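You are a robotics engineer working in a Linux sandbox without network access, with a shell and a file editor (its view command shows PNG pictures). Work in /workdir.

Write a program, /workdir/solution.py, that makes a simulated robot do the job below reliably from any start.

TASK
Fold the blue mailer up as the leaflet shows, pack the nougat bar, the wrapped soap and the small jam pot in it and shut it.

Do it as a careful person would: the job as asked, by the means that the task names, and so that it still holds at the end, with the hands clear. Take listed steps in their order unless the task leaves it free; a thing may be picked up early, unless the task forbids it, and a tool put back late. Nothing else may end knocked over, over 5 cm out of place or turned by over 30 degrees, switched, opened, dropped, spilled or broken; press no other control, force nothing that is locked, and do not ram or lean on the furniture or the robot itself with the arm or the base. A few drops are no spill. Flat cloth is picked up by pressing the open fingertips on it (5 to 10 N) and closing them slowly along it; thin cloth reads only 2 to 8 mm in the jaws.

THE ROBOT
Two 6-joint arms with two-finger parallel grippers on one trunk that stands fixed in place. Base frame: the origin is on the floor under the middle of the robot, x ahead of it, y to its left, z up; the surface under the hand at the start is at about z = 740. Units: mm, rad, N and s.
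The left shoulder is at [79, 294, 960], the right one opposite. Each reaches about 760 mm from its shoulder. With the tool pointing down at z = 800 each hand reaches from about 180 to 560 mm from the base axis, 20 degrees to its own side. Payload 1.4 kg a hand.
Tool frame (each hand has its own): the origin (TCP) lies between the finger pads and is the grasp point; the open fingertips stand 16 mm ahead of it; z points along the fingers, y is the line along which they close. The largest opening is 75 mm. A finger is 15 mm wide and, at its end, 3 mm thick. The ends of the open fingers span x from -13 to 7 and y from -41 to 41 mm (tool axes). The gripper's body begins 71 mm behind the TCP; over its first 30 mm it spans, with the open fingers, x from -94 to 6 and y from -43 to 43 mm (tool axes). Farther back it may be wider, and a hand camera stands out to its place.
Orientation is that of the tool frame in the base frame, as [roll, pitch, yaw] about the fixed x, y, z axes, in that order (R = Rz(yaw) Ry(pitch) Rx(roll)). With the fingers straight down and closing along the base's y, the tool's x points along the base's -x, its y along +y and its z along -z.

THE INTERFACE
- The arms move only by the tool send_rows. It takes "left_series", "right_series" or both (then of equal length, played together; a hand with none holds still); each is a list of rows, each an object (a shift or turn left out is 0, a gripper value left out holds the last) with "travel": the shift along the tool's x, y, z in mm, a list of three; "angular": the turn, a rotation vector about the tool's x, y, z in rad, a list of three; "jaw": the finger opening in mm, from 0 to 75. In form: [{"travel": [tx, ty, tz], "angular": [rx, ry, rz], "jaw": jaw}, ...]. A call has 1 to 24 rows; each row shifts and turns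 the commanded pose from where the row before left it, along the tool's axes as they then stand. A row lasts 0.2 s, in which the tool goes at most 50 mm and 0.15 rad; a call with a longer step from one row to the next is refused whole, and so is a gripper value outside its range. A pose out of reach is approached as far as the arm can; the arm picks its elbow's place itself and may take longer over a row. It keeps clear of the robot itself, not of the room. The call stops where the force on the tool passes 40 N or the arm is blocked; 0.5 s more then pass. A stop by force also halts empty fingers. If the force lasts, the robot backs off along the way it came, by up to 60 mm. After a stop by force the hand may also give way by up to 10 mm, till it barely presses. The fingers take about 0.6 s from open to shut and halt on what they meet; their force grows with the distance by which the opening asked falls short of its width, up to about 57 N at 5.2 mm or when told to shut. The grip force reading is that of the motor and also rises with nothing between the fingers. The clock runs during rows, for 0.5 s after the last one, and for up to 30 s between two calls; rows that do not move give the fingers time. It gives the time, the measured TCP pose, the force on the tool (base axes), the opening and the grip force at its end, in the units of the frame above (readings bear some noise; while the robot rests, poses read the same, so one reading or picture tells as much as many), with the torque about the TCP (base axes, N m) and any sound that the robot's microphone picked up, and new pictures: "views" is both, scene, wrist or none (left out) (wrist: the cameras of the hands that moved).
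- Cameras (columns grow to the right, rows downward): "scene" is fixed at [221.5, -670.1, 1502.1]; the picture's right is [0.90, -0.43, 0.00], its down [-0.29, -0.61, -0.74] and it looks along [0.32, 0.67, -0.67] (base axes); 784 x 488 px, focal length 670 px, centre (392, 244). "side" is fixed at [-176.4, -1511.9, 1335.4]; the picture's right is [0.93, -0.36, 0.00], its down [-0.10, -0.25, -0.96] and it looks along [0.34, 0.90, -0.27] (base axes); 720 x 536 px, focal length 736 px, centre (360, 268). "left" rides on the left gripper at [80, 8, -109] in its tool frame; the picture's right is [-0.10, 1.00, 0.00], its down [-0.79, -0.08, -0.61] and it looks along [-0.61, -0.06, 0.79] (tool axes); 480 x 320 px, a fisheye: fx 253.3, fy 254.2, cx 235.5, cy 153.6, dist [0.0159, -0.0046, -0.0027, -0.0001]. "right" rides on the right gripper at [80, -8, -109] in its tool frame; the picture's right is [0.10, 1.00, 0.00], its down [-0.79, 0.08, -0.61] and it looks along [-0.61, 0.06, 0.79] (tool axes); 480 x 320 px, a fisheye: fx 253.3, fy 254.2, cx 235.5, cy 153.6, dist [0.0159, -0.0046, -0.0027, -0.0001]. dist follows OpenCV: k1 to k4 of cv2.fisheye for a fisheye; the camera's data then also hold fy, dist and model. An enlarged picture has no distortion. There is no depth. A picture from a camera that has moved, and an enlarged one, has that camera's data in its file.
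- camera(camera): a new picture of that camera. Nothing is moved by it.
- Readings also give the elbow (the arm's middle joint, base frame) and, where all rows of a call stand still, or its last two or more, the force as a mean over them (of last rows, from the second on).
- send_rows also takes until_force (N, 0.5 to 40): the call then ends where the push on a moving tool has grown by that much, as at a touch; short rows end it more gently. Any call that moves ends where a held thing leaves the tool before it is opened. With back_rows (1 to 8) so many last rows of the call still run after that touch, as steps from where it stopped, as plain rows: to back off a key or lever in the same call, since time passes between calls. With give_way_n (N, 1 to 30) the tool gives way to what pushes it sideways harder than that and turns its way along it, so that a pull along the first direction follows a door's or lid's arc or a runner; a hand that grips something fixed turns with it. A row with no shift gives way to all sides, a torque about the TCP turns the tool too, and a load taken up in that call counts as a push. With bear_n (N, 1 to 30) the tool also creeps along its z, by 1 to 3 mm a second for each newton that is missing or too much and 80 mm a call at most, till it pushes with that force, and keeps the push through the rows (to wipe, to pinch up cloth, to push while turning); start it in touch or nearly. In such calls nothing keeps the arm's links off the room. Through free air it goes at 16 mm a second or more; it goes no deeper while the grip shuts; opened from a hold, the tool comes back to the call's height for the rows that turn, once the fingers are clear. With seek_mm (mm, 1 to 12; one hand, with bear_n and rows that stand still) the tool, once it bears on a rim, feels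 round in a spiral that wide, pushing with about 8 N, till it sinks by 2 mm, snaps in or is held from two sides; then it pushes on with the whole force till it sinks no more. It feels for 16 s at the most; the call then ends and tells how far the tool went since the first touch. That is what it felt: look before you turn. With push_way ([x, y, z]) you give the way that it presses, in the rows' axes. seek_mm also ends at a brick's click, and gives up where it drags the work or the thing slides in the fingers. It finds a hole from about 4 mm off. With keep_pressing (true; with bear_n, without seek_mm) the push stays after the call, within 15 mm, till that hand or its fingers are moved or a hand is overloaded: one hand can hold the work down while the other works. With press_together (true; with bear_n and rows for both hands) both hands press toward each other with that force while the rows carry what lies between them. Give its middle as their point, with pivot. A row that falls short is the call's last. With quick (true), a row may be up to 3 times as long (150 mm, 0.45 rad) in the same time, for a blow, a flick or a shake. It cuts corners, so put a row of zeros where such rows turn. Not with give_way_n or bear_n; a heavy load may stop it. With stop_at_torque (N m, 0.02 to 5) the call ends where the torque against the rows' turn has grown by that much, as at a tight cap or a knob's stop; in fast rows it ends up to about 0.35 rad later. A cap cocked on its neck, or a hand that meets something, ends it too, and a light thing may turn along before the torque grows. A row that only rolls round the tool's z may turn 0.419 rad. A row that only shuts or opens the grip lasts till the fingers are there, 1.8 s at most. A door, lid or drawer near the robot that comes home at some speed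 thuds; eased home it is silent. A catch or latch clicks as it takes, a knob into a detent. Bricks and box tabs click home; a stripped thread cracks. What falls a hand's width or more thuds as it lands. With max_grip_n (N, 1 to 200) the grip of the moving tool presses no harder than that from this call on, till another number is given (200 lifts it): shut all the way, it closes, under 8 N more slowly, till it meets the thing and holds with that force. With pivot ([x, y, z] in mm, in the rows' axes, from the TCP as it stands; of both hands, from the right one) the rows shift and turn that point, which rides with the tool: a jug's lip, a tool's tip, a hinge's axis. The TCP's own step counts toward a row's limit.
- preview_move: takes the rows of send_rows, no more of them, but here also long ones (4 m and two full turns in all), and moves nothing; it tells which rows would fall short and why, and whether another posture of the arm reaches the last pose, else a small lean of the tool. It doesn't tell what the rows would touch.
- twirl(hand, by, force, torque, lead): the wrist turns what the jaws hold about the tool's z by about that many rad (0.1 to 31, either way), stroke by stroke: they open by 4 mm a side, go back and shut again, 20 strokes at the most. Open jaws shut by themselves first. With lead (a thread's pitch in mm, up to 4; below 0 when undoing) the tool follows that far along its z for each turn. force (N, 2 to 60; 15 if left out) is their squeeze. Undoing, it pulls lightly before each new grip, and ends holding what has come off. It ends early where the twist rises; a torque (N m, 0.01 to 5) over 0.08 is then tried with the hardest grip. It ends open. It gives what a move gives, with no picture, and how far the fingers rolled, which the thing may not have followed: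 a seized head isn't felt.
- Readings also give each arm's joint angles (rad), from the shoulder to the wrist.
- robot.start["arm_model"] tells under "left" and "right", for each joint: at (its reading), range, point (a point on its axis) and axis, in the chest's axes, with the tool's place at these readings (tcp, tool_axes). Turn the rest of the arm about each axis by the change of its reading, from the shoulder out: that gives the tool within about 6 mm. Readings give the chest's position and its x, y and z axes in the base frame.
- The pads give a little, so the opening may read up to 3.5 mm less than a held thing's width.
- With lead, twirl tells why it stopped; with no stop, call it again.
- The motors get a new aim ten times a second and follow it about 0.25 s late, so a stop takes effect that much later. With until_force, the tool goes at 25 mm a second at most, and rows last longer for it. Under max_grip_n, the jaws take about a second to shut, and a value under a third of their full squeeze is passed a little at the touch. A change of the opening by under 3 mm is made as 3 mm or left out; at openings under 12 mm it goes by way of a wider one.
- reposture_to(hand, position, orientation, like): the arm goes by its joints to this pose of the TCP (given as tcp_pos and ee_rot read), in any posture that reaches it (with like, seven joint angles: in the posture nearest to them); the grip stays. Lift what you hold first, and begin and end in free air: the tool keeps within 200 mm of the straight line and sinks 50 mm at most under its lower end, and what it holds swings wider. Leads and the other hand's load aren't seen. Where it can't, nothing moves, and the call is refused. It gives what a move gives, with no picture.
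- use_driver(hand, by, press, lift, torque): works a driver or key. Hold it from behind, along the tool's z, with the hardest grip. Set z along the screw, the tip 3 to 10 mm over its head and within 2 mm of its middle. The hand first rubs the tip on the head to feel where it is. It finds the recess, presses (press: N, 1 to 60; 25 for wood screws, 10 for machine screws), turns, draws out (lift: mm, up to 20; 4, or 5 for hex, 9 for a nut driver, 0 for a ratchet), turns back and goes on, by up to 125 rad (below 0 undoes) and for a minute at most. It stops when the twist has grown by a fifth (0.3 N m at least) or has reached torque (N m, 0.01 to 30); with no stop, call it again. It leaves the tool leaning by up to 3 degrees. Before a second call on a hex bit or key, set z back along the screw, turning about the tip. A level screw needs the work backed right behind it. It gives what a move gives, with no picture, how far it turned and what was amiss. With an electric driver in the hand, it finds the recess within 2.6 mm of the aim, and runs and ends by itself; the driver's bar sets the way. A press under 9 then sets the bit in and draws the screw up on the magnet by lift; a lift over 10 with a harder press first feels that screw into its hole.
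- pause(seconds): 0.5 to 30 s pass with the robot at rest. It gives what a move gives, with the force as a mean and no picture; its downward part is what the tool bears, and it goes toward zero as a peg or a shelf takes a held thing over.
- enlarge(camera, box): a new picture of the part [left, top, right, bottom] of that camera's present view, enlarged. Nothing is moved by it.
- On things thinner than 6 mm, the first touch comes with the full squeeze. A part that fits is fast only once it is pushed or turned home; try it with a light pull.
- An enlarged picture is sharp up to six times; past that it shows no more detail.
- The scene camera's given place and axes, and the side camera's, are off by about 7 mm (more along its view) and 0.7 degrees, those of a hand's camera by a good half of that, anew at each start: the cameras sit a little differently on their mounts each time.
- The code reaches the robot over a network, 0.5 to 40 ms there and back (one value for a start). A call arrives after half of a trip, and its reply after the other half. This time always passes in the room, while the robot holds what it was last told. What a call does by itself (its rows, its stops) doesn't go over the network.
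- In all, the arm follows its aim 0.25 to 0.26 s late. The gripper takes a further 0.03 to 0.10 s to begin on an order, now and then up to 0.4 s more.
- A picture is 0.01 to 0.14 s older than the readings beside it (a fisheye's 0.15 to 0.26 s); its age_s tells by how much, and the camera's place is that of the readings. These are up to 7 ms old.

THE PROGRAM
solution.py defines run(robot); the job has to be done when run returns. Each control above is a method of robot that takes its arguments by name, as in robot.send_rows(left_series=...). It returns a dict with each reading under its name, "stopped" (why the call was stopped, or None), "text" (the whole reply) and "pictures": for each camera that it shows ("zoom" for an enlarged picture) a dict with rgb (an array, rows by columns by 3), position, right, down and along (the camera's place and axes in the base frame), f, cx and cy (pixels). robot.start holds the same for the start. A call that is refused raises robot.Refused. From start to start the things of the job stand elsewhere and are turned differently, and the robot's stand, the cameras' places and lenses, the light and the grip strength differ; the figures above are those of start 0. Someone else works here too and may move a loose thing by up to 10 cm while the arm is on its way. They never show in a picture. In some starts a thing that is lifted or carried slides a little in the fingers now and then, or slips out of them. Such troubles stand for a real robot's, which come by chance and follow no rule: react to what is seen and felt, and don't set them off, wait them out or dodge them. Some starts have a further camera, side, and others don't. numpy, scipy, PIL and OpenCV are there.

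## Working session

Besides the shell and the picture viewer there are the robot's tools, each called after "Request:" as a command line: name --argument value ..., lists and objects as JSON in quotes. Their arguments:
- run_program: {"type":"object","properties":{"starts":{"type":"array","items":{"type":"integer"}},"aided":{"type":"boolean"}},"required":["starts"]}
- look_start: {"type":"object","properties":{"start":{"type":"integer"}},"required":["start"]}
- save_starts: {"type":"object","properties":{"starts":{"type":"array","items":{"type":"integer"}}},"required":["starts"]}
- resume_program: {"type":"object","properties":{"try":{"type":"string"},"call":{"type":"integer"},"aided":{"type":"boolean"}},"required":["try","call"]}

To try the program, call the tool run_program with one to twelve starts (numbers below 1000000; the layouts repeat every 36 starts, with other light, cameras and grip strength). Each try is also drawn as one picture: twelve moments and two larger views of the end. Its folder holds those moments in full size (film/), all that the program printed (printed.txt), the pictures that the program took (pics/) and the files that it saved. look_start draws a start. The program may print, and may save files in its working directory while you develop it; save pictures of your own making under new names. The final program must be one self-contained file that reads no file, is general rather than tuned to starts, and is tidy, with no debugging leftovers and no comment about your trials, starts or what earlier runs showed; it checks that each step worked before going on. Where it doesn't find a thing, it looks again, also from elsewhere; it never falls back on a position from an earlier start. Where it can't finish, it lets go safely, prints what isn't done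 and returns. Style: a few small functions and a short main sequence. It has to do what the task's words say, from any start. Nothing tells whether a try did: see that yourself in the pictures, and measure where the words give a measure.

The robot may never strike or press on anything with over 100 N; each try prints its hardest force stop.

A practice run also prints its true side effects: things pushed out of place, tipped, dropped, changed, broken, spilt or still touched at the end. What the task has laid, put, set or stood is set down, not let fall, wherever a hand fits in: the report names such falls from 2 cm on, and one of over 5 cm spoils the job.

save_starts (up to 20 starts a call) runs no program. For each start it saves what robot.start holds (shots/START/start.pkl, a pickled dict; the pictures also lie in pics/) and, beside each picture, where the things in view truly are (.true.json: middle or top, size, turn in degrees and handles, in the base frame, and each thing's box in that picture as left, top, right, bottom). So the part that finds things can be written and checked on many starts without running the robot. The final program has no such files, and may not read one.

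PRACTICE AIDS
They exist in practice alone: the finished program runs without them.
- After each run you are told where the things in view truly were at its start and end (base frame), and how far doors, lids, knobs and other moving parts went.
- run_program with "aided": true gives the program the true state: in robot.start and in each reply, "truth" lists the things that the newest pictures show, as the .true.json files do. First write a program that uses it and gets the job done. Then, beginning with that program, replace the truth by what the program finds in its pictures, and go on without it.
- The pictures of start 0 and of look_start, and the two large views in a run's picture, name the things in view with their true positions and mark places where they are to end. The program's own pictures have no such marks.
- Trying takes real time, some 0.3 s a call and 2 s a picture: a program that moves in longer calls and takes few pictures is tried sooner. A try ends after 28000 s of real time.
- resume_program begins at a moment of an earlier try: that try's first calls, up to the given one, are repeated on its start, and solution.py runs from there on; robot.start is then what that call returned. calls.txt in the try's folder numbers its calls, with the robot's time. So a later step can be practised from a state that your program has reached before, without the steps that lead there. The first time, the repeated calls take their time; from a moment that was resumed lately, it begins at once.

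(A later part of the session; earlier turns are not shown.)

Request:
run_program --starts '[348,349,350,351,352,353,354,355,356,357,358,359]'

```text
start 348: the program ran to its end; ended at 575 s after 361 calls; force stops 0; side effects: none; picture: runs/102_start348/film.png
truly, at the start (base frame, mm): blue mailer middle [468.0, -321.0, 741.0], turned -71.0 degrees; nougat bar middle [713.0, 8.0, 748.0], turned 112.0 degrees; blue mailer inside top [472.0, -320.0, 743.0], turned -71.0 degrees; wrapped soap middle [512.0, 6.0, 750.0], turned 34.0 degrees; small jam pot middle [486.0, 124.0, 755.0], turned 117.0 degrees; blue mailer left front ear middle [350.0, -240.0, 741.0], turned to -0.0 degrees (shut 90.0, open 0.0); blue mailer front wall middle [386.0, -349.0, 741.0], turned to 0.0 degrees (shut 90.0, open 0.0); blue mailer left outer wall middle [428.0, -204.0, 741.0], turned to -0.0 degrees (shut 90.0, open 0.0); blue mailer left wall top middle [417.0, -172.0, 741.0], turned to 0.0 degrees (shut 90.0, open 0.0); blue mailer left inner wall middle [407.0, -140.0, 741.0], turned to 0.0 degrees (shut 90.0, open 0.0); blue mailer left back ear middle [512.0, -185.0, 741.0], turned to 0.0 degrees (shut 90.0, open 0.0); blue mailer back wall middle [551.0, -293.0, 741.0], turned to -0.0 degrees (shut 90.0, open 0.0); blue mailer right front ear middle [423.0, -458.0, 741.0], turned to -0.0 degrees (shut 90.0, open 0.0); blue mailer right outer wall middle [508.0, -439.0, 741.0], turned to -0.0 degrees (shut 90.0, open 0.0); blue mailer left lid wing middle [599.0, -167.0, 741.0], turned to 0.0 degrees (shut 90.0, open 0.0); blue mailer right wall top middle [518.0, -471.0, 741.0], turned to 0.0 degrees (shut 90.0, open 0.0)
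truly, at the end (base frame, mm): blue mailer middle [412.0, -85.0, 741.0], turned -87.0 degrees; nougat bar middle [412.0, -87.0, 751.0], turned -178.0 degrees; blue mailer inside top [416.0, -85.0, 743.0], turned -87.0 degrees; wrapped soap middle [416.0, -43.0, 753.0], turned 180.0 degrees; small jam pot middle [406.0, -136.0, 758.0], turned 141.0 degrees; blue mailer right wall top middle [417.0, -175.0, 803.0], turned to 82.0 degrees (shut 90.0, open 0.0); blue mailer right front ear middle [385.0, -177.0, 771.0], turned to 89.5 degrees (shut 90.0, open 0.0); blue mailer right outer wall middle [417.0, -179.0, 772.0], turned to 89.6 degrees (shut 90.0, open 0.0); blue mailer right inner wall middle [416.0, -172.0, 773.0], turned to 97.3 degrees (shut 90.0, open 0.0); blue mailer right lid wing middle [417.0, -166.0, 778.0], turned to 93.2 degrees (shut 90.0, open 0.0); blue mailer right back ear middle [447.0, -174.0, 770.0], turned to 89.5 degrees (shut 90.0, open 0.0); blue mailer front wall middle [355.0, -88.0, 772.0], turned to 89.1 degrees (shut 90.0, open 0.0); blue mailer tuck flap middle [358.0, -88.0, 771.0], turned to 88.4 degrees (shut 90.0, open 0.0); blue mailer lid middle [413.0, -85.0, 800.0], turned to 91.2 degrees (shut 90.0, open 0.0); blue mailer back wall middle [468.0, -83.0, 772.0], turned to 91.2 degrees (shut 90.0, open 0.0); blue mailer left wall top middle [408.0, 5.0, 803.0], turned to 80.2 degrees (shut 90.0, open 0.0)
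truly, parts that move: blue mailer left front ear turns from 90 (shut) to 0 (open) degrees: -0 at the start, -2.7 to 166.3 on the way, 89.5 at the end; blue mailer front wall turns from 90 (shut) to 0 (open) degrees: 0 at the start, 0 to 138.1 on the way, 89.1 at the end; blue mailer left outer wall turns from 90 (shut) to 0 (open) degrees: -0 at the start, -4.2 to 90.5 on the way, 89.6 at the end; blue mailer left wall top turns from 90 (shut) to 0 (open) degrees: 0 at the start, -0.8 to 80.3 on the way, 80.2 at the end; blue mailer left inner wall turns from 90 (shut) to 0 (open) degrees: 0 at the start, -0.3 to 124.5 on the way, 99.1 at the end; blue mailer left back ear turns from 90 (shut) to 0 (open) degrees: 0 at the start, -0.9 to 172 on the way, 89.5 at the end; blue mailer back wall turns from 90 (shut) to 0 (open) degrees: -0 at the start, -1 to 92.4 on the way, 91.2 at the end; blue mailer right front ear turns from 90 (shut) to 0 (open) degrees: -0 at the start, -2.7 to 172 on the way, 89.5 at the end
The mailer is folded, packed and shut.

start 349: the program ran to its end; ended at 503 s after 315 calls; force stops 0; side effects: none; picture: runs/102_start349/film.png
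truly, at the start (base frame, mm): blue mailer middle [378.0, -53.0, 741.0], turned -72.0 degrees; nougat bar middle [436.0, 246.0, 748.0], turned -145.0 degrees; blue mailer inside top [382.0, -51.0, 743.0], turned -72.0 degrees; wrapped soap middle [343.0, 228.0, 750.0], turned -178.0 degrees; small jam pot middle [263.0, 235.0, 755.0], turned 93.0 degrees; blue mailer front wall middle [295.0, -79.0, 741.0], turned to 0.0 degrees (shut 90.0, open 0.0); blue mailer left front ear middle [261.0, 31.0, 741.0], turned to -0.0 degrees (shut 90.0, open 0.0); blue mailer right front ear middle [331.0, -188.0, 741.0], turned to -0.0 degrees (shut 90.0, open 0.0); blue mailer left outer wall middle [340.0, 65.0, 741.0], turned to -0.0 degrees (shut 90.0, open 0.0); blue mailer right outer wall middle [416.0, -171.0, 741.0], turned to -0.0 degrees (shut 90.0, open 0.0); blue mailer left wall top middle [330.0, 98.0, 741.0], turned to 0.0 degrees (shut 90.0, open 0.0); blue mailer back wall middle [461.0, -26.0, 741.0], turned to -0.0 degrees (shut 90.0, open 0.0); blue mailer left inner wall middle [320.0, 129.0, 741.0], turned to 0.0 degrees (shut 90.0, open 0.0); blue mailer right wall top middle [426.0, -203.0, 741.0], turned to 0.0 degrees (shut 90.0, open 0.0); blue mailer left back ear middle [424.0, 83.0, 741.0], turned to 0.0 degrees (shut 90.0, open 0.0); blue mailer right back ear middle [495.0, -136.0, 741.0], turned to 0.0 degrees (shut 90.0, open 0.0)
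truly, at the end (base frame, mm): blue mailer middle [399.0, -83.0, 741.0], turned -91.0 degrees; nougat bar middle [401.0, -84.0, 751.0], turned 179.0 degrees; blue mailer inside top [403.0, -83.0, 743.0], turned -91.0 degrees; wrapped soap middle [398.0, -39.0, 753.0], turned 177.0 degrees; small jam pot middle [392.0, -134.0, 758.0], turned 168.0 degrees; blue mailer right wall top middle [397.0, -173.0, 803.0], turned to 81.7 degrees (shut 90.0, open 0.0); blue mailer right front ear middle [365.0, -172.0, 771.0], turned to 89.5 degrees (shut 90.0, open 0.0); blue mailer right outer wall middle [397.0, -176.0, 772.0], turned to 89.6 degrees (shut 90.0, open 0.0); blue mailer right inner wall middle [397.0, -169.0, 773.0], turned to 97.6 degrees (shut 90.0, open 0.0); blue mailer right lid wing middle [398.0, -164.0, 778.0], turned to 93.0 degrees (shut 90.0, open 0.0); blue mailer right back ear middle [428.0, -174.0, 770.0], turned to 89.5 degrees (shut 90.0, open 0.0); blue mailer lid middle [399.0, -83.0, 800.0], turned to 91.2 degrees (shut 90.0, open 0.0); blue mailer front wall middle [342.0, -82.0, 772.0], turned to 89.1 degrees (shut 90.0, open 0.0); blue mailer tuck flap middle [345.0, -82.0, 771.0], turned to 88.4 degrees (shut 90.0, open 0.0); blue mailer back wall middle [455.0, -84.0, 772.0], turned to 91.3 degrees (shut 90.0, open 0.0); blue mailer left wall top middle [401.0, 7.0, 803.0], turned to 79.8 degrees (shut 90.0, open 0.0)
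truly, parts that move: blue mailer front wall turns from 90 (shut) to 0 (open) degrees: 0 at the start, 0 to 138.3 on the way, 89.1 at the end; blue mailer left front ear turns from 90 (shut) to 0 (open) degrees: -0 at the start, -2.8 to 165.7 on the way, 89.5 at the end; blue mailer right front ear turns from 90 (shut) to 0 (open) degrees: -0 at the start, -2.9 to 172 on the way, 89.5 at the end; blue mailer left outer wall turns from 90 (shut) to 0 (open) degrees: -0 at the start, -4.3 to 90.5 on the way, 89.6 at the end; blue mailer right outer wall turns from 90 (shut) to 0 (open) degrees: -0 at the start, -1.2 to 90.4 on the way, 89.6 at the end; blue mailer left wall top turns from 90 (shut) to 0 (open) degrees: 0 at the start, -0.6 to 80.3 on the way, 79.8 at the end; blue mailer back wall turns from 90 (shut) to 0 (open) degrees: -0 at the start, -2.6 to 92.4 on the way, 91.3 at the end; blue mailer left inner wall turns from 90 (shut) to 0 (open) degrees: 0 at the start, -0.2 to 124.2 on the way, 99.4 at the end
The mailer is folded, packed and shut.

start 350: the program ran to its end; ended at 545 s after 349 calls; force stops 0; side effects: none; picture: runs/102_start350/film.png
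truly, at the start (base frame, mm): blue mailer middle [363.0, -164.0, 741.0], turned -90.0 degrees; nougat bar middle [685.0, 119.0, 748.0], turned 179.0 degrees; blue mailer inside top [367.0, -164.0, 743.0], turned -90.0 degrees; wrapped soap middle [355.0, 151.0, 750.0], turned -17.0 degrees; small jam pot middle [492.0, 150.0, 755.0], turned -62.0 degrees; blue mailer left front ear middle [277.0, -50.0, 741.0], turned to -0.0 degrees (shut 90.0, open 0.0); blue mailer front wall middle [276.0, -165.0, 741.0], turned to 0.0 degrees (shut 90.0, open 0.0); blue mailer left outer wall middle [363.0, -40.0, 741.0], turned to -0.0 degrees (shut 90.0, open 0.0); blue mailer left wall top middle [363.0, -7.0, 741.0], turned to 0.0 degrees (shut 90.0, open 0.0); blue mailer left inner wall middle [363.0, 27.0, 741.0], turned to 0.0 degrees (shut 90.0, open 0.0); blue mailer left back ear middle [449.0, -50.0, 741.0], turned to 0.0 degrees (shut 90.0, open 0.0); blue mailer back wall middle [450.0, -164.0, 741.0], turned to -0.0 degrees (shut 90.0, open 0.0); blue mailer right front ear middle [278.0, -279.0, 741.0], turned to -0.0 degrees (shut 90.0, open 0.0); blue mailer right outer wall middle [363.0, -288.0, 741.0], turned to -0.0 degrees (shut 90.0, open 0.0); blue mailer right back ear middle [449.0, -279.0, 741.0], turned to 0.0 degrees (shut 90.0, open 0.0); blue mailer right wall top middle [363.0, -322.0, 741.0], turned to 0.0 degrees (shut 90.0, open 0.0)
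truly, at the end (base frame, mm): blue mailer middle [389.0, -80.0, 741.0], turned -90.0 degrees; nougat bar middle [392.0, -81.0, 751.0], turned 179.0 degrees; blue mailer inside top [393.0, -80.0, 743.0], turned -90.0 degrees; wrapped soap middle [394.0, -36.0, 753.0], turned -3.0 degrees; small jam pot middle [386.0, -131.0, 758.0], turned -44.0 degrees; blue mailer right wall top middle [389.0, -170.0, 803.0], turned to 81.9 degrees (shut 90.0, open 0.0); blue mailer right front ear middle [357.0, -170.0, 771.0], turned to 89.5 degrees (shut 90.0, open 0.0); blue mailer right outer wall middle [389.0, -173.0, 772.0], turned to 89.6 degrees (shut 90.0, open 0.0); blue mailer right inner wall middle [389.0, -166.0, 773.0], turned to 97.4 degrees (shut 90.0, open 0.0); blue mailer right lid wing middle [390.0, -161.0, 778.0], turned to 92.3 degrees (shut 90.0, open 0.0); blue mailer right back ear middle [420.0, -170.0, 770.0], turned to 89.5 degrees (shut 90.0, open 0.0); blue mailer lid middle [389.0, -80.0, 800.0], turned to 91.2 degrees (shut 90.0, open 0.0); blue mailer front wall middle [332.0, -80.0, 772.0], turned to 89.1 degrees (shut 90.0, open 0.0); blue mailer tuck flap middle [335.0, -80.0, 771.0], turned to 88.4 degrees (shut 90.0, open 0.0); blue mailer back wall middle [445.0, -80.0, 772.0], turned to 91.2 degrees (shut 90.0, open 0.0); blue mailer left wall top middle [389.0, 10.0, 803.0], turned to 79.7 degrees (shut 90.0, open 0.0)
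truly, parts that move: blue mailer left front ear turns from 90 (shut) to 0 (open) degrees: -0 at the start, -2.1 to 165.9 on the way, 89.5 at the end; blue mailer front wall turns from 90 (shut) to 0 (open) degrees: 0 at the start, 0 to 137.5 on the way, 89.1 at the end; blue mailer left outer wall turns from 90 (shut) to 0 (open) degrees: -0 at the start, -5.3 to 90.5 on the way, 89.6 at the end; blue mailer left wall top turns from 90 (shut) to 0 (open) degrees: 0 at the start, -1.3 to 80 on the way, 79.7 at the end; blue mailer left inner wall turns from 90 (shut) to 0 (open) degrees: 0 at the start, -0.8 to 123.4 on the way, 99.5 at the end; blue mailer left back ear turns from 90 (shut) to 0 (open) degrees: 0 at the start, -0.6 to 169.3 on the way, 89.5 at the end; blue mailer back wall turns from 90 (shut) to 0 (open) degrees: -0 at the start, -0.7 to 91.3 on the way, 91.2 at the end; blue mailer right front ear turns from 90 (shut) to 0 (open) degrees: -0 at the start, -2.1 to 172 on the way, 89.5 at the end
The mailer is folded, packed and shut.

start 351: the program ran to its end; ended at 277 s after 177 calls; force stops 0; side effects: none; picture: runs/102_start351/film.png
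truly, at the start (base frame, mm): blue mailer middle [424.0, -146.0, 741.0], turned -40.0 degrees; nougat bar middle [572.0, 187.0, 748.0], turned 148.0 degrees; blue mailer inside top [426.0, -143.0, 743.0], turned -40.0 degrees; wrapped soap middle [340.0, 123.0, 750.0], turned 9.0 degrees; small jam pot middle [447.0, 122.0, 755.0], turned -174.0 degrees; blue mailer left front ear middle [281.0, -137.0, 741.0], turned to -0.0 degrees (shut 90.0, open 0.0); blue mailer left outer wall middle [329.0, -66.0, 741.0], turned to -0.0 degrees (shut 90.0, open 0.0); blue mailer left wall top middle [303.0, -44.0, 741.0], turned to 0.0 degrees (shut 90.0, open 0.0); blue mailer front wall middle [368.0, -212.0, 741.0], turned to 0.0 degrees (shut 90.0, open 0.0); blue mailer left inner wall middle [278.0, -23.0, 741.0], turned to 0.0 degrees (shut 90.0, open 0.0); blue mailer left lid wing middle [455.0, 54.0, 741.0], turned to 0.0 degrees (shut 90.0, open 0.0); blue mailer left back ear middle [391.0, -6.0, 741.0], turned to 0.0 degrees (shut 90.0, open 0.0); blue mailer back wall middle [480.0, -79.0, 741.0], turned to -0.0 degrees (shut 90.0, open 0.0); blue mailer right front ear middle [456.0, -285.0, 741.0], turned to -0.0 degrees (shut 90.0, open 0.0); blue mailer right outer wall middle [518.0, -226.0, 741.0], turned to -0.0 degrees (shut 90.0, open 0.0); blue mailer lid middle [535.0, -14.0, 741.0], turned to -0.0 degrees (shut 90.0, open 0.0)
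truly, at the end (base frame, mm): blue mailer middle [393.0, -182.0, 741.0], turned -117.0 degrees; nougat bar middle [572.0, 187.0, 748.0], turned 148.0 degrees; blue mailer inside top [397.0, -184.0, 743.0], turned -117.0 degrees; wrapped soap middle [340.0, 123.0, 750.0], turned 9.0 degrees; small jam pot middle [447.0, 122.0, 755.0], turned -174.0 degrees; blue mailer right lid wing middle [434.0, -320.0, 850.0], turned to 0.4 degrees (shut 90.0, open 0.0); blue mailer right inner wall middle [307.0, -352.0, 743.0], turned to 1.2 degrees (shut 90.0, open 0.0); blue mailer right wall top middle [322.0, -323.0, 742.0], turned to 1.2 degrees (shut 90.0, open 0.0); blue mailer right back ear middle [401.0, -315.0, 769.0], turned to 0.3 degrees (shut 90.0, open 0.0); blue mailer right front ear middle [277.0, -252.0, 766.0], turned to -1.2 degrees (shut 90.0, open 0.0); blue mailer right outer wall middle [337.0, -292.0, 742.0], turned to 0.4 degrees (shut 90.0, open 0.0); blue mailer tuck flap middle [508.0, -240.0, 926.0], turned to 1.1 degrees (shut 90.0, open 0.0); blue mailer lid middle [481.0, -227.0, 849.0], turned to -0.1 degrees (shut 90.0, open 0.0); blue mailer back wall middle [453.0, -212.0, 770.0], turned to 68.5 degrees (shut 90.0, open 0.0); blue mailer front wall middle [328.0, -149.0, 767.0], turned to 58.2 degrees (shut 90.0, open 0.0); blue mailer left lid wing middle [529.0, -133.0, 850.0], turned to 0.0 degrees (shut 90.0, open 0.0)
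truly, parts that move: blue mailer left front ear turns from 90 (shut) to 0 (open) degrees: -0 at the start, -3 to 165.7 on the way, 87.5 at the end; blue mailer left outer wall turns from 90 (shut) to 0 (open) degrees: -0 at the start, -9.1 to 90.5 on the way, 50.9 at the end; blue mailer left wall top turns from 90 (shut) to 0 (open) degrees: 0 at the start, -2.4 to 52.1 on the way, 29.7 at the end; blue mailer front wall turns from 90 (shut) to 0 (open) degrees: 0 at the start, 0 to 138.5 on the way, 58.2 at the end; blue mailer left inner wall turns from 90 (shut) to 0 (open) degrees: 0 at the start, -2.1 to 118 on the way, 68.7 at the end; blue mailer left lid wing turns from 90 (shut) to 0 (open) degrees: 0 at the start, 0 to 0 on the way, 0 at the end; blue mailer left back ear turns from 90 (shut) to 0 (open) degrees: 0 at the start, -1.5 to 172 on the way, 85.3 at the end; blue mailer back wall turns from 90 (shut) to 0 (open) degrees: -0 at the start, -4.3 to 87.5 on the way, 68.5 at the end
Stopped: the left wall did not roll over. Not done: folding it, packing the goods, shutting the lid

start 352: the program ran to its end; ended at 517 s after 329 calls; force stops 0; side effects: none; picture: runs/102_start352/film.png
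truly, at the start (base frame, mm): blue mailer middle [446.0, -189.0, 741.0], turned -73.0 degrees; nougat bar middle [519.0, 48.0, 748.0], turned -75.0 degrees; blue mailer inside top [450.0, -188.0, 743.0], turned -73.0 degrees; wrapped soap middle [701.0, 28.0, 750.0], turned -56.0 degrees; small jam pot middle [445.0, 53.0, 755.0], turned -178.0 degrees; blue mailer front wall middle [363.0, -214.0, 741.0], turned to 0.0 degrees (shut 90.0, open 0.0); blue mailer left front ear middle [331.0, -104.0, 741.0], turned to -0.0 degrees (shut 90.0, open 0.0); blue mailer left outer wall middle [410.0, -70.0, 742.0], turned to 0.0 degrees (shut 90.0, open 0.0); blue mailer left wall top middle [401.0, -38.0, 742.0], turned to 0.0 degrees (shut 90.0, open 0.0); blue mailer left inner wall middle [391.0, -6.0, 742.0], turned to 0.0 degrees (shut 90.0, open 0.0); blue mailer right front ear middle [398.0, -324.0, 742.0], turned to 0.0 degrees (shut 90.0, open 0.0); blue mailer back wall middle [530.0, -164.0, 742.0], turned to -0.0 degrees (shut 90.0, open 0.0); blue mailer right outer wall middle [482.0, -308.0, 742.0], turned to 0.0 degrees (shut 90.0, open 0.0); blue mailer left back ear middle [495.0, -54.0, 741.0], turned to 0.0 degrees (shut 90.0, open 0.0); blue mailer right wall top middle [492.0, -340.0, 742.0], turned to 0.0 degrees (shut 90.0, open 0.0); blue mailer right back ear middle [562.0, -274.0, 742.0], turned to 0.0 degrees (shut 90.0, open 0.0)
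truly, at the end (base frame, mm): blue mailer middle [399.0, -89.0, 741.0], turned -90.0 degrees; nougat bar middle [401.0, -87.0, 751.0], turned 1.0 degrees; blue mailer inside top [403.0, -89.0, 743.0], turned -90.0 degrees; wrapped soap middle [402.0, -45.0, 753.0], turned 0.0 degrees; small jam pot middle [393.0, -133.0, 758.0], turned -144.0 degrees; blue mailer right wall top middle [400.0, -179.0, 803.0], turned to 81.3 degrees (shut 90.0, open 0.0); blue mailer right front ear middle [368.0, -179.0, 771.0], turned to 89.5 degrees (shut 90.0, open 0.0); blue mailer right outer wall middle [400.0, -182.0, 772.0], turned to 89.6 degrees (shut 90.0, open 0.0); blue mailer right inner wall middle [400.0, -175.0, 774.0], turned to 97.9 degrees (shut 90.0, open 0.0); blue mailer right lid wing middle [400.0, -170.0, 778.0], turned to 91.3 degrees (shut 90.0, open 0.0); blue mailer right back ear middle [431.0, -179.0, 770.0], turned to 89.5 degrees (shut 90.0, open 0.0); blue mailer lid middle [399.0, -89.0, 800.0], turned to 91.2 degrees (shut 90.0, open 0.0); blue mailer front wall middle [342.0, -89.0, 772.0], turned to 89.1 degrees (shut 90.0, open 0.0); blue mailer tuck flap middle [345.0, -89.0, 771.0], turned to 88.4 degrees (shut 90.0, open 0.0); blue mailer back wall middle [455.0, -88.0, 772.0], turned to 91.3 degrees (shut 90.0, open 0.0); blue mailer left wall top middle [398.0, 1.0, 803.0], turned to 79.4 degrees (shut 90.0, open 0.0)
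truly, parts that move: blue mailer front wall turns from 90 (shut) to 0 (open) degrees: 0 at the start, 0 to 138.9 on the way, 89.1 at the end; blue mailer left front ear turns from 90 (shut) to 0 (open) degrees: -0 at the start, -3.1 to 167.3 on the way, 89.5 at the end; blue mailer left outer wall turns from 90 (shut) to 0 (open) degrees: 0 at the start, -4.1 to 90.5 on the way, 89.6 at the end; blue mailer left wall top turns from 90 (shut) to 0 (open) degrees: 0 at the start, -0.5 to 80.4 on the way, 79.4 at the end; blue mailer left inner wall turns from 90 (shut) to 0 (open) degrees: 0 at the start, -0.2 to 124.2 on the way, 99.8 at the end; blue mailer right front ear turns from 90 (shut) to 0 (open) degrees: 0 at the start, -3.2 to 172 on the way, 89.5 at the end; blue mailer back wall turns from 90 (shut) to 0 (open) degrees: -0 at the start, -0.5 to 91.6 on the way, 91.3 at the end; blue mailer right outer wall turns from 90 (shut) to 0 (open) degrees: 0 at the start, -1.5 to 90.4 on the way, 89.6 at the end
The mailer is folded, packed and shut.

start 353: the program ran to its end; ended at 537 s after 345 calls; force stops 0; side effects: none; picture: runs/102_start353/film.png
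truly, at the start (base frame, mm): blue mailer middle [480.0, -230.0, 741.0], turned -83.0 degrees; nougat bar middle [700.0, 3.0, 748.0], turned -179.0 degrees; blue mailer inside top [484.0, -230.0, 743.0], turned -83.0 degrees; wrapped soap middle [390.0, 33.0, 750.0], turned -30.0 degrees; small jam pot middle [517.0, 113.0, 755.0], turned 152.0 degrees; blue mailer front wall middle [394.0, -241.0, 741.0], turned to 0.0 degrees (shut 90.0, open 0.0); blue mailer left front ear middle [381.0, -127.0, 741.0], turned to -0.0 degrees (shut 90.0, open 0.0); blue mailer left outer wall middle [465.0, -107.0, 741.0], turned to -0.0 degrees (shut 90.0, open 0.0); blue mailer left wall top middle [460.0, -73.0, 741.0], turned to 0.0 degrees (shut 90.0, open 0.0); blue mailer right front ear middle [409.0, -355.0, 741.0], turned to -0.0 degrees (shut 90.0, open 0.0); blue mailer left inner wall middle [456.0, -40.0, 741.0], turned to 0.0 degrees (shut 90.0, open 0.0); blue mailer right outer wall middle [495.0, -353.0, 741.0], turned to -0.0 degrees (shut 90.0, open 0.0); blue mailer back wall middle [566.0, -220.0, 741.0], turned to -0.0 degrees (shut 90.0, open 0.0); blue mailer left back ear middle [551.0, -106.0, 741.0], turned to 0.0 degrees (shut 90.0, open 0.0); blue mailer right wall top middle [499.0, -387.0, 741.0], turned to 0.0 degrees (shut 90.0, open 0.0); blue mailer right back ear middle [579.0, -334.0, 741.0], turned to 0.0 degrees (shut 90.0, open 0.0)
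truly, at the end (base frame, mm): blue mailer middle [399.0, -87.0, 741.0], turned -89.0 degrees; nougat bar middle [403.0, -88.0, 751.0], turned 180.0 degrees; blue mailer inside top [403.0, -87.0, 743.0], turned -89.0 degrees; wrapped soap middle [405.0, -44.0, 753.0], turned 0.0 degrees; small jam pot middle [394.0, -133.0, 758.0], turned 174.0 degrees; blue mailer right wall top middle [401.0, -178.0, 803.0], turned to 80.9 degrees (shut 90.0, open 0.0); blue mailer right front ear middle [369.0, -178.0, 771.0], turned to 89.5 degrees (shut 90.0, open 0.0); blue mailer right outer wall middle [401.0, -181.0, 772.0], turned to 89.6 degrees (shut 90.0, open 0.0); blue mailer right inner wall middle [401.0, -174.0, 774.0], turned to 98.4 degrees (shut 90.0, open 0.0); blue mailer right lid wing middle [401.0, -168.0, 778.0], turned to 94.4 degrees (shut 90.0, open 0.0); blue mailer right back ear middle [432.0, -177.0, 770.0], turned to 89.5 degrees (shut 90.0, open 0.0); blue mailer front wall middle [342.0, -88.0, 772.0], turned to 89.1 degrees (shut 90.0, open 0.0); blue mailer lid middle [399.0, -87.0, 800.0], turned to 91.2 degrees (shut 90.0, open 0.0); blue mailer tuck flap middle [345.0, -88.0, 771.0], turned to 88.4 degrees (shut 90.0, open 0.0); blue mailer back wall middle [455.0, -87.0, 772.0], turned to 91.3 degrees (shut 90.0, open 0.0); blue mailer left wall top middle [398.0, 3.0, 803.0], turned to 80.1 degrees (shut 90.0, open 0.0)
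truly, parts that move: blue mailer front wall turns from 90 (shut) to 0 (open) degrees: 0 at the start, 0 to 137.3 on the way, 89.1 at the end; blue mailer left front ear turns from 90 (shut) to 0 (open) degrees: -0 at the start, -1.9 to 164.4 on the way, 89.5 at the end; blue mailer left outer wall turns from 90 (shut) to 0 (open) degrees: -0 at the start, -4.3 to 90.5 on the way, 89.6 at the end; blue mailer left wall top turns from 90 (shut) to 0 (open) degrees: 0 at the start, -0.6 to 80.6 on the way, 80.1 at the end; blue mailer right front ear turns from 90 (shut) to 0 (open) degrees: -0 at the start, -1.9 to 172 on the way, 89.5 at the end; blue mailer left inner wall turns from 90 (shut) to 0 (open) degrees: 0 at the start, -0.2 to 125 on the way, 99.1 at the end; blue mailer right outer wall turns from 90 (shut) to 0 (open) degrees: -0 at the start, -0.9 to 90.4 on the way, 89.6 at the end; blue mailer back wall turns from 90 (shut) to 0 (open) degrees: -0 at the start, -3 to 91.3 on the way, 91.3 at the end
The mailer is folded, packed and shut.

start 354: the program ran to its end; ended at 556 s after 350 calls; force stops 0; side effects: none; picture: runs/102_start354/film.png
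truly, at the start (base frame, mm): blue mailer middle [416.0, -180.0, 741.0], turned -72.0 degrees; nougat bar middle [581.0, 104.0, 748.0], turned -57.0 degrees; blue mailer inside top [420.0, -179.0, 743.0], turned -72.0 degrees; wrapped soap middle [493.0, 86.0, 750.0], turned -165.0 degrees; small jam pot middle [389.0, 103.0, 755.0], turned 106.0 degrees; blue mailer front wall middle [334.0, -206.0, 741.0], turned to 0.0 degrees (shut 90.0, open 0.0); blue mailer right front ear middle [370.0, -316.0, 741.0], turned to -0.0 degrees (shut 90.0, open 0.0); blue mailer left front ear middle [300.0, -97.0, 741.0], turned to -0.0 degrees (shut 90.0, open 0.0); blue mailer right outer wall middle [454.0, -298.0, 741.0], turned to -0.0 degrees (shut 90.0, open 0.0); blue mailer left outer wall middle [379.0, -62.0, 741.0], turned to -0.0 degrees (shut 90.0, open 0.0); blue mailer back wall middle [500.0, -154.0, 741.0], turned to -0.0 degrees (shut 90.0, open 0.0); blue mailer right wall top middle [464.0, -330.0, 741.0], turned to 0.0 degrees (shut 90.0, open 0.0); blue mailer left wall top middle [369.0, -30.0, 741.0], turned to 0.0 degrees (shut 90.0, open 0.0); blue mailer right back ear middle [533.0, -264.0, 741.0], turned to 0.0 degrees (shut 90.0, open 0.0); blue mailer left back ear middle [463.0, -45.0, 741.0], turned to 0.0 degrees (shut 90.0, open 0.0); blue mailer right inner wall middle [474.0, -362.0, 741.0], turned to 0.0 degrees (shut 90.0, open 0.0)
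truly, at the end (base frame, mm): blue mailer middle [385.0, -85.0, 741.0], turned -89.0 degrees; nougat bar middle [387.0, -86.0, 751.0], turned 2.0 degrees; blue mailer inside top [389.0, -85.0, 743.0], turned -89.0 degrees; wrapped soap middle [387.0, -44.0, 753.0], turned 0.0 degrees; small jam pot middle [379.0, -131.0, 758.0], turned 135.0 degrees; blue mailer right wall top middle [386.0, -175.0, 803.0], turned to 80.8 degrees (shut 90.0, open 0.0); blue mailer right front ear middle [354.0, -175.0, 771.0], turned to 89.5 degrees (shut 90.0, open 0.0); blue mailer right outer wall middle [386.0, -178.0, 772.0], turned to 89.6 degrees (shut 90.0, open 0.0); blue mailer right inner wall middle [386.0, -171.0, 774.0], turned to 98.5 degrees (shut 90.0, open 0.0); blue mailer right lid wing middle [386.0, -166.0, 778.0], turned to 92.4 degrees (shut 90.0, open 0.0); blue mailer right back ear middle [417.0, -174.0, 770.0], turned to 89.5 degrees (shut 90.0, open 0.0); blue mailer lid middle [385.0, -85.0, 800.0], turned to 91.2 degrees (shut 90.0, open 0.0); blue mailer front wall middle [328.0, -86.0, 772.0], turned to 89.1 degrees (shut 90.0, open 0.0); blue mailer tuck flap middle [331.0, -86.0, 771.0], turned to 88.4 degrees (shut 90.0, open 0.0); blue mailer back wall middle [441.0, -84.0, 772.0], turned to 91.3 degrees (shut 90.0, open 0.0); blue mailer left wall top middle [383.0, 5.0, 803.0], turned to 78.4 degrees (shut 90.0, open 0.0)
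truly, parts that move: blue mailer front wall turns from 90 (shut) to 0 (open) degrees: 0 at the start, 0 to 138.4 on the way, 89.1 at the end; blue mailer right front ear turns from 90 (shut) to 0 (open) degrees: -0 at the start, -3.4 to 171.7 on the way, 89.5 at the end; blue mailer left front ear turns from 90 (shut) to 0 (open) degrees: -0 at the start, -3.3 to 166.7 on the way, 89.5 at the end; blue mailer right outer wall turns from 90 (shut) to 0 (open) degrees: -0 at the start, -1.2 to 90.4 on the way, 89.6 at the end; blue mailer left outer wall turns from 90 (shut) to 0 (open) degrees: -0 at the start, -3 to 90.5 on the way, 89.7 at the end; blue mailer back wall turns from 90 (shut) to 0 (open) degrees: -0 at the start, -2.8 to 92.4 on the way, 91.3 at the end; blue mailer right wall top turns from 90 (shut) to 0 (open) degrees: 0 at the start, 0 to 98.8 on the way, 80.8 at the end; blue mailer left wall top turns from 90 (shut) to 0 (open) degrees: 0 at the start, -0.4 to 79.6 on the way, 78.4 at the end
The mailer is folded, packed and shut.

start 355: the program ran to its end; ended at 523 s after 337 calls; force stops 0; side effects: none; picture: runs/102_start355/film.png
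truly, at the start (base frame, mm): blue mailer middle [470.0, -162.0, 741.0], turned -65.0 degrees; nougat bar middle [624.0, 239.0, 748.0], turned 172.0 degrees; blue mailer inside top [474.0, -160.0, 743.0], turned -65.0 degrees; wrapped soap middle [580.0, 126.0, 750.0], turned -58.0 degrees; small jam pot middle [476.0, 186.0, 755.0], turned 5.0 degrees; blue mailer front wall middle [391.0, -199.0, 741.0], turned to 0.0 degrees (shut 90.0, open 0.0); blue mailer left front ear middle [343.0, -95.0, 741.0], turned to -0.0 degrees (shut 90.0, open 0.0); blue mailer left outer wall middle [417.0, -50.0, 741.0], turned to -0.0 degrees (shut 90.0, open 0.0); blue mailer left wall top middle [402.0, -19.0, 741.0], turned to 0.0 degrees (shut 90.0, open 0.0); blue mailer right front ear middle [442.0, -302.0, 741.0], turned to -0.0 degrees (shut 90.0, open 0.0); blue mailer left inner wall middle [388.0, 11.0, 741.0], turned to 0.0 degrees (shut 90.0, open 0.0); blue mailer back wall middle [549.0, -125.0, 741.0], turned to -0.0 degrees (shut 90.0, open 0.0); blue mailer right outer wall middle [523.0, -274.0, 741.0], turned to -0.0 degrees (shut 90.0, open 0.0); blue mailer left back ear middle [498.0, -21.0, 741.0], turned to 0.0 degrees (shut 90.0, open 0.0); blue mailer right wall top middle [537.0, -305.0, 741.0], turned to 0.0 degrees (shut 90.0, open 0.0); blue mailer right back ear middle [596.0, -229.0, 741.0], turned to 0.0 degrees (shut 90.0, open 0.0)
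truly, at the end (base frame, mm): blue mailer middle [408.0, -83.0, 741.0], turned -88.0 degrees; nougat bar middle [409.0, -84.0, 751.0], turned -179.0 degrees; blue mailer inside top [412.0, -83.0, 743.0], turned -88.0 degrees; wrapped soap middle [407.0, -42.0, 753.0], turned 1.0 degrees; small jam pot middle [404.0, -134.0, 758.0], turned 20.0 degrees; blue mailer right wall top middle [410.0, -174.0, 803.0], turned to 81.1 degrees (shut 90.0, open 0.0); blue mailer right front ear middle [379.0, -174.0, 771.0], turned to 89.5 degrees (shut 90.0, open 0.0); blue mailer right outer wall middle [411.0, -177.0, 772.0], turned to 89.6 degrees (shut 90.0, open 0.0); blue mailer right inner wall middle [410.0, -170.0, 774.0], turned to 98.1 degrees (shut 90.0, open 0.0); blue mailer right lid wing middle [411.0, -164.0, 778.0], turned to 92.6 degrees (shut 90.0, open 0.0); blue mailer right back ear middle [441.0, -173.0, 770.0], turned to 89.5 degrees (shut 90.0, open 0.0); blue mailer front wall middle [351.0, -85.0, 772.0], turned to 89.1 degrees (shut 90.0, open 0.0); blue mailer tuck flap middle [354.0, -85.0, 771.0], turned to 88.4 degrees (shut 90.0, open 0.0); blue mailer lid middle [408.0, -83.0, 800.0], turned to 91.2 degrees (shut 90.0, open 0.0); blue mailer back wall middle [464.0, -82.0, 772.0], turned to 91.3 degrees (shut 90.0, open 0.0); blue mailer left wall top middle [405.0, 7.0, 803.0], turned to 79.6 degrees (shut 90.0, open 0.0)
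truly, parts that move: blue mailer front wall turns from 90 (shut) to 0 (open) degrees: 0 at the start, 0 to 138.4 on the way, 89.1 at the end; blue mailer left front ear turns from 90 (shut) to 0 (open) degrees: -0 at the start, -2.9 to 165.5 on the way, 89.5 at the end; blue mailer left outer wall turns from 90 (shut) to 0 (open) degrees: -0 at the start, -4.5 to 90.5 on the way, 89.6 at the end; blue mailer left wall top turns from 90 (shut) to 0 (open) degrees: 0 at the start, -0.6 to 80.4 on the way, 79.6 at the end; blue mailer right front ear turns from 90 (shut) to 0 (open) degrees: -0 at the start, -2.9 to 172 on the way, 89.5 at the end; blue mailer left inner wall turns from 90 (shut) to 0 (open) degrees: 0 at the start, -0.2 to 124.6 on the way, 99.6 at the end; blue mailer back wall turns from 90 (shut) to 0 (open) degrees: -0 at the start, -1.2 to 92.4 on the way, 91.3 at the end; blue mailer right outer wall turns from 90 (shut) to 0 (open) degrees: -0 at the start, -1.4 to 90.4 on the way, 89.6 at the end
The mailer is folded, packed and shut.

start 356: the program ran to its end; ended at 513 s after 325 calls; force stops 0; side effects: none; picture: runs/102_start356/film.png
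truly, at the start (base frame, mm): blue mailer middle [352.0, -162.0, 741.0], turned -102.0 degrees; nougat bar middle [567.0, 146.0, 748.0], turned -50.0 degrees; blue mailer inside top [356.0, -163.0, 743.0], turned -102.0 degrees; wrapped soap middle [366.0, 173.0, 750.0], turned -132.0 degrees; small jam pot middle [274.0, 244.0, 755.0], turned 48.0 degrees; blue mailer front wall middle [267.0, -143.0, 741.0], turned to 0.0 degrees (shut 90.0, open 0.0); blue mailer left front ear middle [293.0, -31.0, 741.0], turned to -0.0 degrees (shut 90.0, open 0.0); blue mailer left outer wall middle [379.0, -41.0, 741.0], turned to -0.0 degrees (shut 90.0, open 0.0); blue mailer right front ear middle [243.0, -256.0, 741.0], turned to -0.0 degrees (shut 90.0, open 0.0); blue mailer left wall top middle [386.0, -8.0, 741.0], turned to 0.0 degrees (shut 90.0, open 0.0); blue mailer left inner wall middle [393.0, 25.0, 741.0], turned to 0.0 degrees (shut 90.0, open 0.0); blue mailer right outer wall middle [325.0, -283.0, 741.0], turned to -0.0 degrees (shut 90.0, open 0.0); blue mailer back wall middle [437.0, -181.0, 741.0], turned to -0.0 degrees (shut 90.0, open 0.0); blue mailer left back ear middle [460.0, -68.0, 741.0], turned to 0.0 degrees (shut 90.0, open 0.0); blue mailer right wall top middle [318.0, -316.0, 741.0], turned to 0.0 degrees (shut 90.0, open 0.0); blue mailer right back ear middle [411.0, -293.0, 741.0], turned to 0.0 degrees (shut 90.0, open 0.0)
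truly, at the end (base frame, mm): blue mailer middle [405.0, -85.0, 741.0], turned -89.0 degrees; nougat bar middle [408.0, -86.0, 751.0], turned 0.0 degrees; blue mailer inside top [409.0, -85.0, 743.0], turned -89.0 degrees; wrapped soap middle [408.0, -41.0, 753.0], turned 179.0 degrees; small jam pot middle [400.0, -134.0, 758.0], turned 122.0 degrees; blue mailer right wall top middle [406.0, -176.0, 803.0], turned to 81.5 degrees (shut 90.0, open 0.0); blue mailer right front ear middle [374.0, -176.0, 771.0], turned to 89.5 degrees (shut 90.0, open 0.0); blue mailer right outer wall middle [406.0, -179.0, 772.0], turned to 89.6 degrees (shut 90.0, open 0.0); blue mailer right inner wall middle [406.0, -172.0, 774.0], turned to 97.7 degrees (shut 90.0, open 0.0); blue mailer right lid wing middle [407.0, -166.0, 778.0], turned to 93.7 degrees (shut 90.0, open 0.0); blue mailer right back ear middle [437.0, -175.0, 770.0], turned to 89.5 degrees (shut 90.0, open 0.0); blue mailer lid middle [405.0, -85.0, 800.0], turned to 91.2 degrees (shut 90.0, open 0.0); blue mailer front wall middle [348.0, -86.0, 772.0], turned to 89.1 degrees (shut 90.0, open 0.0); blue mailer tuck flap middle [351.0, -86.0, 771.0], turned to 88.4 degrees (shut 90.0, open 0.0); blue mailer back wall middle [461.0, -85.0, 772.0], turned to 91.3 degrees (shut 90.0, open 0.0); blue mailer left wall top middle [403.0, 5.0, 803.0], turned to 80.1 degrees (shut 90.0, open 0.0)
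truly, parts that move: blue mailer front wall turns from 90 (shut) to 0 (open) degrees: 0 at the start, 0 to 137.9 on the way, 89.1 at the end; blue mailer left front ear turns from 90 (shut) to 0 (open) degrees: -0 at the start, -2.4 to 165.9 on the way, 89.5 at the end; blue mailer left outer wall turns from 90 (shut) to 0 (open) degrees: -0 at the start, -4.6 to 90.5 on the way, 89.6 at the end; blue mailer right front ear turns from 90 (shut) to 0 (open) degrees: -0 at the start, -2.5 to 172 on the way, 89.5 at the end; blue mailer left wall top turns from 90 (shut) to 0 (open) degrees: 0 at the start, -0.8 to 80.9 on the way, 80.1 at the end; blue mailer left inner wall turns from 90 (shut) to 0 (open) degrees: 0 at the start, -0.3 to 124.9 on the way, 99.1 at the end; blue mailer right outer wall turns from 90 (shut) to 0 (open) degrees: -0 at the start, -1.3 to 90.4 on the way, 89.6 at the end; blue mailer back wall turns from 90 (shut) to 0 (open) degrees: -0 at the start, -0.4 to 91.3 on the way, 91.3 at the end
The mailer is folded, packed and shut.

start 357: the program ran to its end; ended at 565 s after 352 calls; force stops 0; side effects: none; picture: runs/102_start357/film.png
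truly, at the start (base frame, mm): blue mailer middle [352.0, -233.0, 741.0], turned -112.0 degrees; nougat bar middle [465.0, 32.0, 748.0], turned 20.0 degrees; blue mailer inside top [356.0, -235.0, 743.0], turned -112.0 degrees; wrapped soap middle [586.0, 8.0, 750.0], turned 45.0 degrees; small jam pot middle [321.0, 22.0, 755.0], turned 31.0 degrees; blue mailer right outer wall middle [307.0, -348.0, 741.0], turned to -0.0 degrees (shut 90.0, open 0.0); blue mailer right wall top middle [294.0, -380.0, 741.0], turned to 0.0 degrees (shut 90.0, open 0.0); blue mailer right front ear middle [230.0, -308.0, 741.0], turned to -0.0 degrees (shut 90.0, open 0.0); blue mailer right back ear middle [390.0, -371.0, 741.0], turned to 0.0 degrees (shut 90.0, open 0.0); blue mailer front wall middle [272.0, -201.0, 741.0], turned to 0.0 degrees (shut 90.0, open 0.0); blue mailer right inner wall middle [282.0, -411.0, 741.0], turned to 0.0 degrees (shut 90.0, open 0.0); blue mailer back wall middle [433.0, -265.0, 741.0], turned to -0.0 degrees (shut 90.0, open 0.0); blue mailer right lid wing middle [475.0, -394.0, 741.0], turned to 0.0 degrees (shut 90.0, open 0.0); blue mailer lid middle [513.0, -297.0, 741.0], turned to -0.0 degrees (shut 90.0, open 0.0); blue mailer left outer wall middle [398.0, -118.0, 741.0], turned to -0.0 degrees (shut 90.0, open 0.0); blue mailer left front ear middle [315.0, -95.0, 741.0], turned to -0.0 degrees (shut 90.0, open 0.0)
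truly, at the end (base frame, mm): blue mailer middle [388.0, -91.0, 741.0], turned -90.0 degrees; nougat bar middle [390.0, -92.0, 751.0], turned 0.0 degrees; blue mailer inside top [392.0, -91.0, 743.0], turned -90.0 degrees; wrapped soap middle [391.0, -51.0, 753.0], turned 180.0 degrees; small jam pot middle [385.0, -139.0, 758.0], turned 77.0 degrees; blue mailer right wall top middle [388.0, -181.0, 803.0], turned to 81.6 degrees (shut 90.0, open 0.0); blue mailer right front ear middle [357.0, -181.0, 771.0], turned to 89.5 degrees (shut 90.0, open 0.0); blue mailer right outer wall middle [388.0, -185.0, 772.0], turned to 89.6 degrees (shut 90.0, open 0.0); blue mailer right inner wall middle [388.0, -178.0, 774.0], turned to 97.6 degrees (shut 90.0, open 0.0); blue mailer right lid wing middle [389.0, -172.0, 778.0], turned to 92.1 degrees (shut 90.0, open 0.0); blue mailer right back ear middle [419.0, -181.0, 770.0], turned to 89.5 degrees (shut 90.0, open 0.0); blue mailer lid middle [389.0, -91.0, 800.0], turned to 91.2 degrees (shut 90.0, open 0.0); blue mailer front wall middle [331.0, -91.0, 772.0], turned to 89.1 degrees (shut 90.0, open 0.0); blue mailer tuck flap middle [334.0, -91.0, 771.0], turned to 88.4 degrees (shut 90.0, open 0.0); blue mailer back wall middle [444.0, -91.0, 772.0], turned to 91.3 degrees (shut 90.0, open 0.0); blue mailer left wall top middle [388.0, -1.0, 803.0], turned to 80.0 degrees (shut 90.0, open 0.0)
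truly, parts that move: blue mailer right outer wall turns from 90 (shut) to 0 (open) degrees: -0 at the start, -1.1 to 90.4 on the way, 89.6 at the end; blue mailer right wall top turns from 90 (shut) to 0 (open) degrees: 0 at the start, 0 to 98.6 on the way, 81.6 at the end; blue mailer right front ear turns from 90 (shut) to 0 (open) degrees: -0 at the start, -2.7 to 172 on the way, 89.5 at the end; blue mailer right back ear turns from 90 (shut) to 0 (open) degrees: 0 at the start, -1.4 to 172 on the way, 89.5 at the end; blue mailer front wall turns from 90 (shut) to 0 (open) degrees: 0 at the start, 0 to 138.1 on the way, 89.1 at the end; blue mailer right inner wall turns from 90 (shut) to 0 (open) degrees: 0 at the start, 0 to 107.5 on the way, 97.6 at the end; blue mailer back wall turns from 90 (shut) to 0 (open) degrees: -0 at the start, -1.4 to 92.3 on the way, 91.3 at the end; blue mailer right lid wing turns from 90 (shut) to 0 (open) degrees: 0 at the start, 0 to 172 on the way, 92.1 at the end
The mailer is folded, packed and shut.

start 358: the program ran to its end; ended at 534 s after 335 calls; force stops 0; side effects: none; picture: runs/102_start358/film.png
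truly, at the start (base frame, mm): blue mailer middle [350.0, -266.0, 741.0], turned -77.0 degrees; nougat bar middle [335.0, 14.0, 748.0], turned 176.0 degrees; blue mailer inside top [354.0, -265.0, 743.0], turned -77.0 degrees; wrapped soap middle [580.0, 0.0, 750.0], turned 98.0 degrees; small jam pot middle [492.0, 96.0, 755.0], turned -47.0 degrees; blue mailer front wall middle [265.0, -285.0, 741.0], turned to 0.0 degrees (shut 90.0, open 0.0); blue mailer left front ear middle [241.0, -173.0, 741.0], turned to -0.0 degrees (shut 90.0, open 0.0); blue mailer left outer wall middle [323.0, -145.0, 741.0], turned to -0.0 degrees (shut 90.0, open 0.0); blue mailer right front ear middle [291.0, -397.0, 741.0], turned to -0.0 degrees (shut 90.0, open 0.0); blue mailer back wall middle [435.0, -247.0, 741.0], turned to -0.0 degrees (shut 90.0, open 0.0); blue mailer right outer wall middle [377.0, -387.0, 741.0], turned to -0.0 degrees (shut 90.0, open 0.0); blue mailer left wall top middle [316.0, -112.0, 741.0], turned to 0.0 degrees (shut 90.0, open 0.0); blue mailer left back ear middle [409.0, -135.0, 741.0], turned to 0.0 degrees (shut 90.0, open 0.0); blue mailer right wall top middle [384.0, -420.0, 741.0], turned to 0.0 degrees (shut 90.0, open 0.0); blue mailer left inner wall middle [308.0, -79.0, 741.0], turned to 0.0 degrees (shut 90.0, open 0.0); blue mailer right back ear middle [459.0, -360.0, 741.0], turned to 0.0 degrees (shut 90.0, open 0.0)
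truly, at the end (base frame, mm): blue mailer middle [396.0, -80.0, 741.0], turned -91.0 degrees; nougat bar middle [396.0, -82.0, 751.0], turned 179.0 degrees; blue mailer inside top [400.0, -80.0, 743.0], turned -91.0 degrees; wrapped soap middle [399.0, -40.0, 753.0], turned 179.0 degrees; small jam pot middle [389.0, -128.0, 758.0], turned -25.0 degrees; blue mailer right wall top middle [394.0, -170.0, 803.0], turned to 83.8 degrees (shut 90.0, open 0.0); blue mailer right front ear middle [362.0, -169.0, 771.0], turned to 89.5 degrees (shut 90.0, open 0.0); blue mailer right outer wall middle [394.0, -173.0, 772.0], turned to 89.6 degrees (shut 90.0, open 0.0); blue mailer right inner wall middle [394.0, -166.0, 773.0], turned to 95.5 degrees (shut 90.0, open 0.0); blue mailer right lid wing middle [395.0, -160.0, 778.0], turned to 93.9 degrees (shut 90.0, open 0.0); blue mailer right back ear middle [425.0, -170.0, 770.0], turned to 89.5 degrees (shut 90.0, open 0.0); blue mailer lid middle [396.0, -80.0, 800.0], turned to 91.2 degrees (shut 90.0, open 0.0); blue mailer front wall middle [339.0, -79.0, 772.0], turned to 89.1 degrees (shut 90.0, open 0.0); blue mailer tuck flap middle [342.0, -79.0, 771.0], turned to 88.4 degrees (shut 90.0, open 0.0); blue mailer back wall middle [452.0, -80.0, 772.0], turned to 91.3 degrees (shut 90.0, open 0.0); blue mailer left wall top middle [397.0, 11.0, 803.0], turned to 79.9 degrees (shut 90.0, open 0.0)
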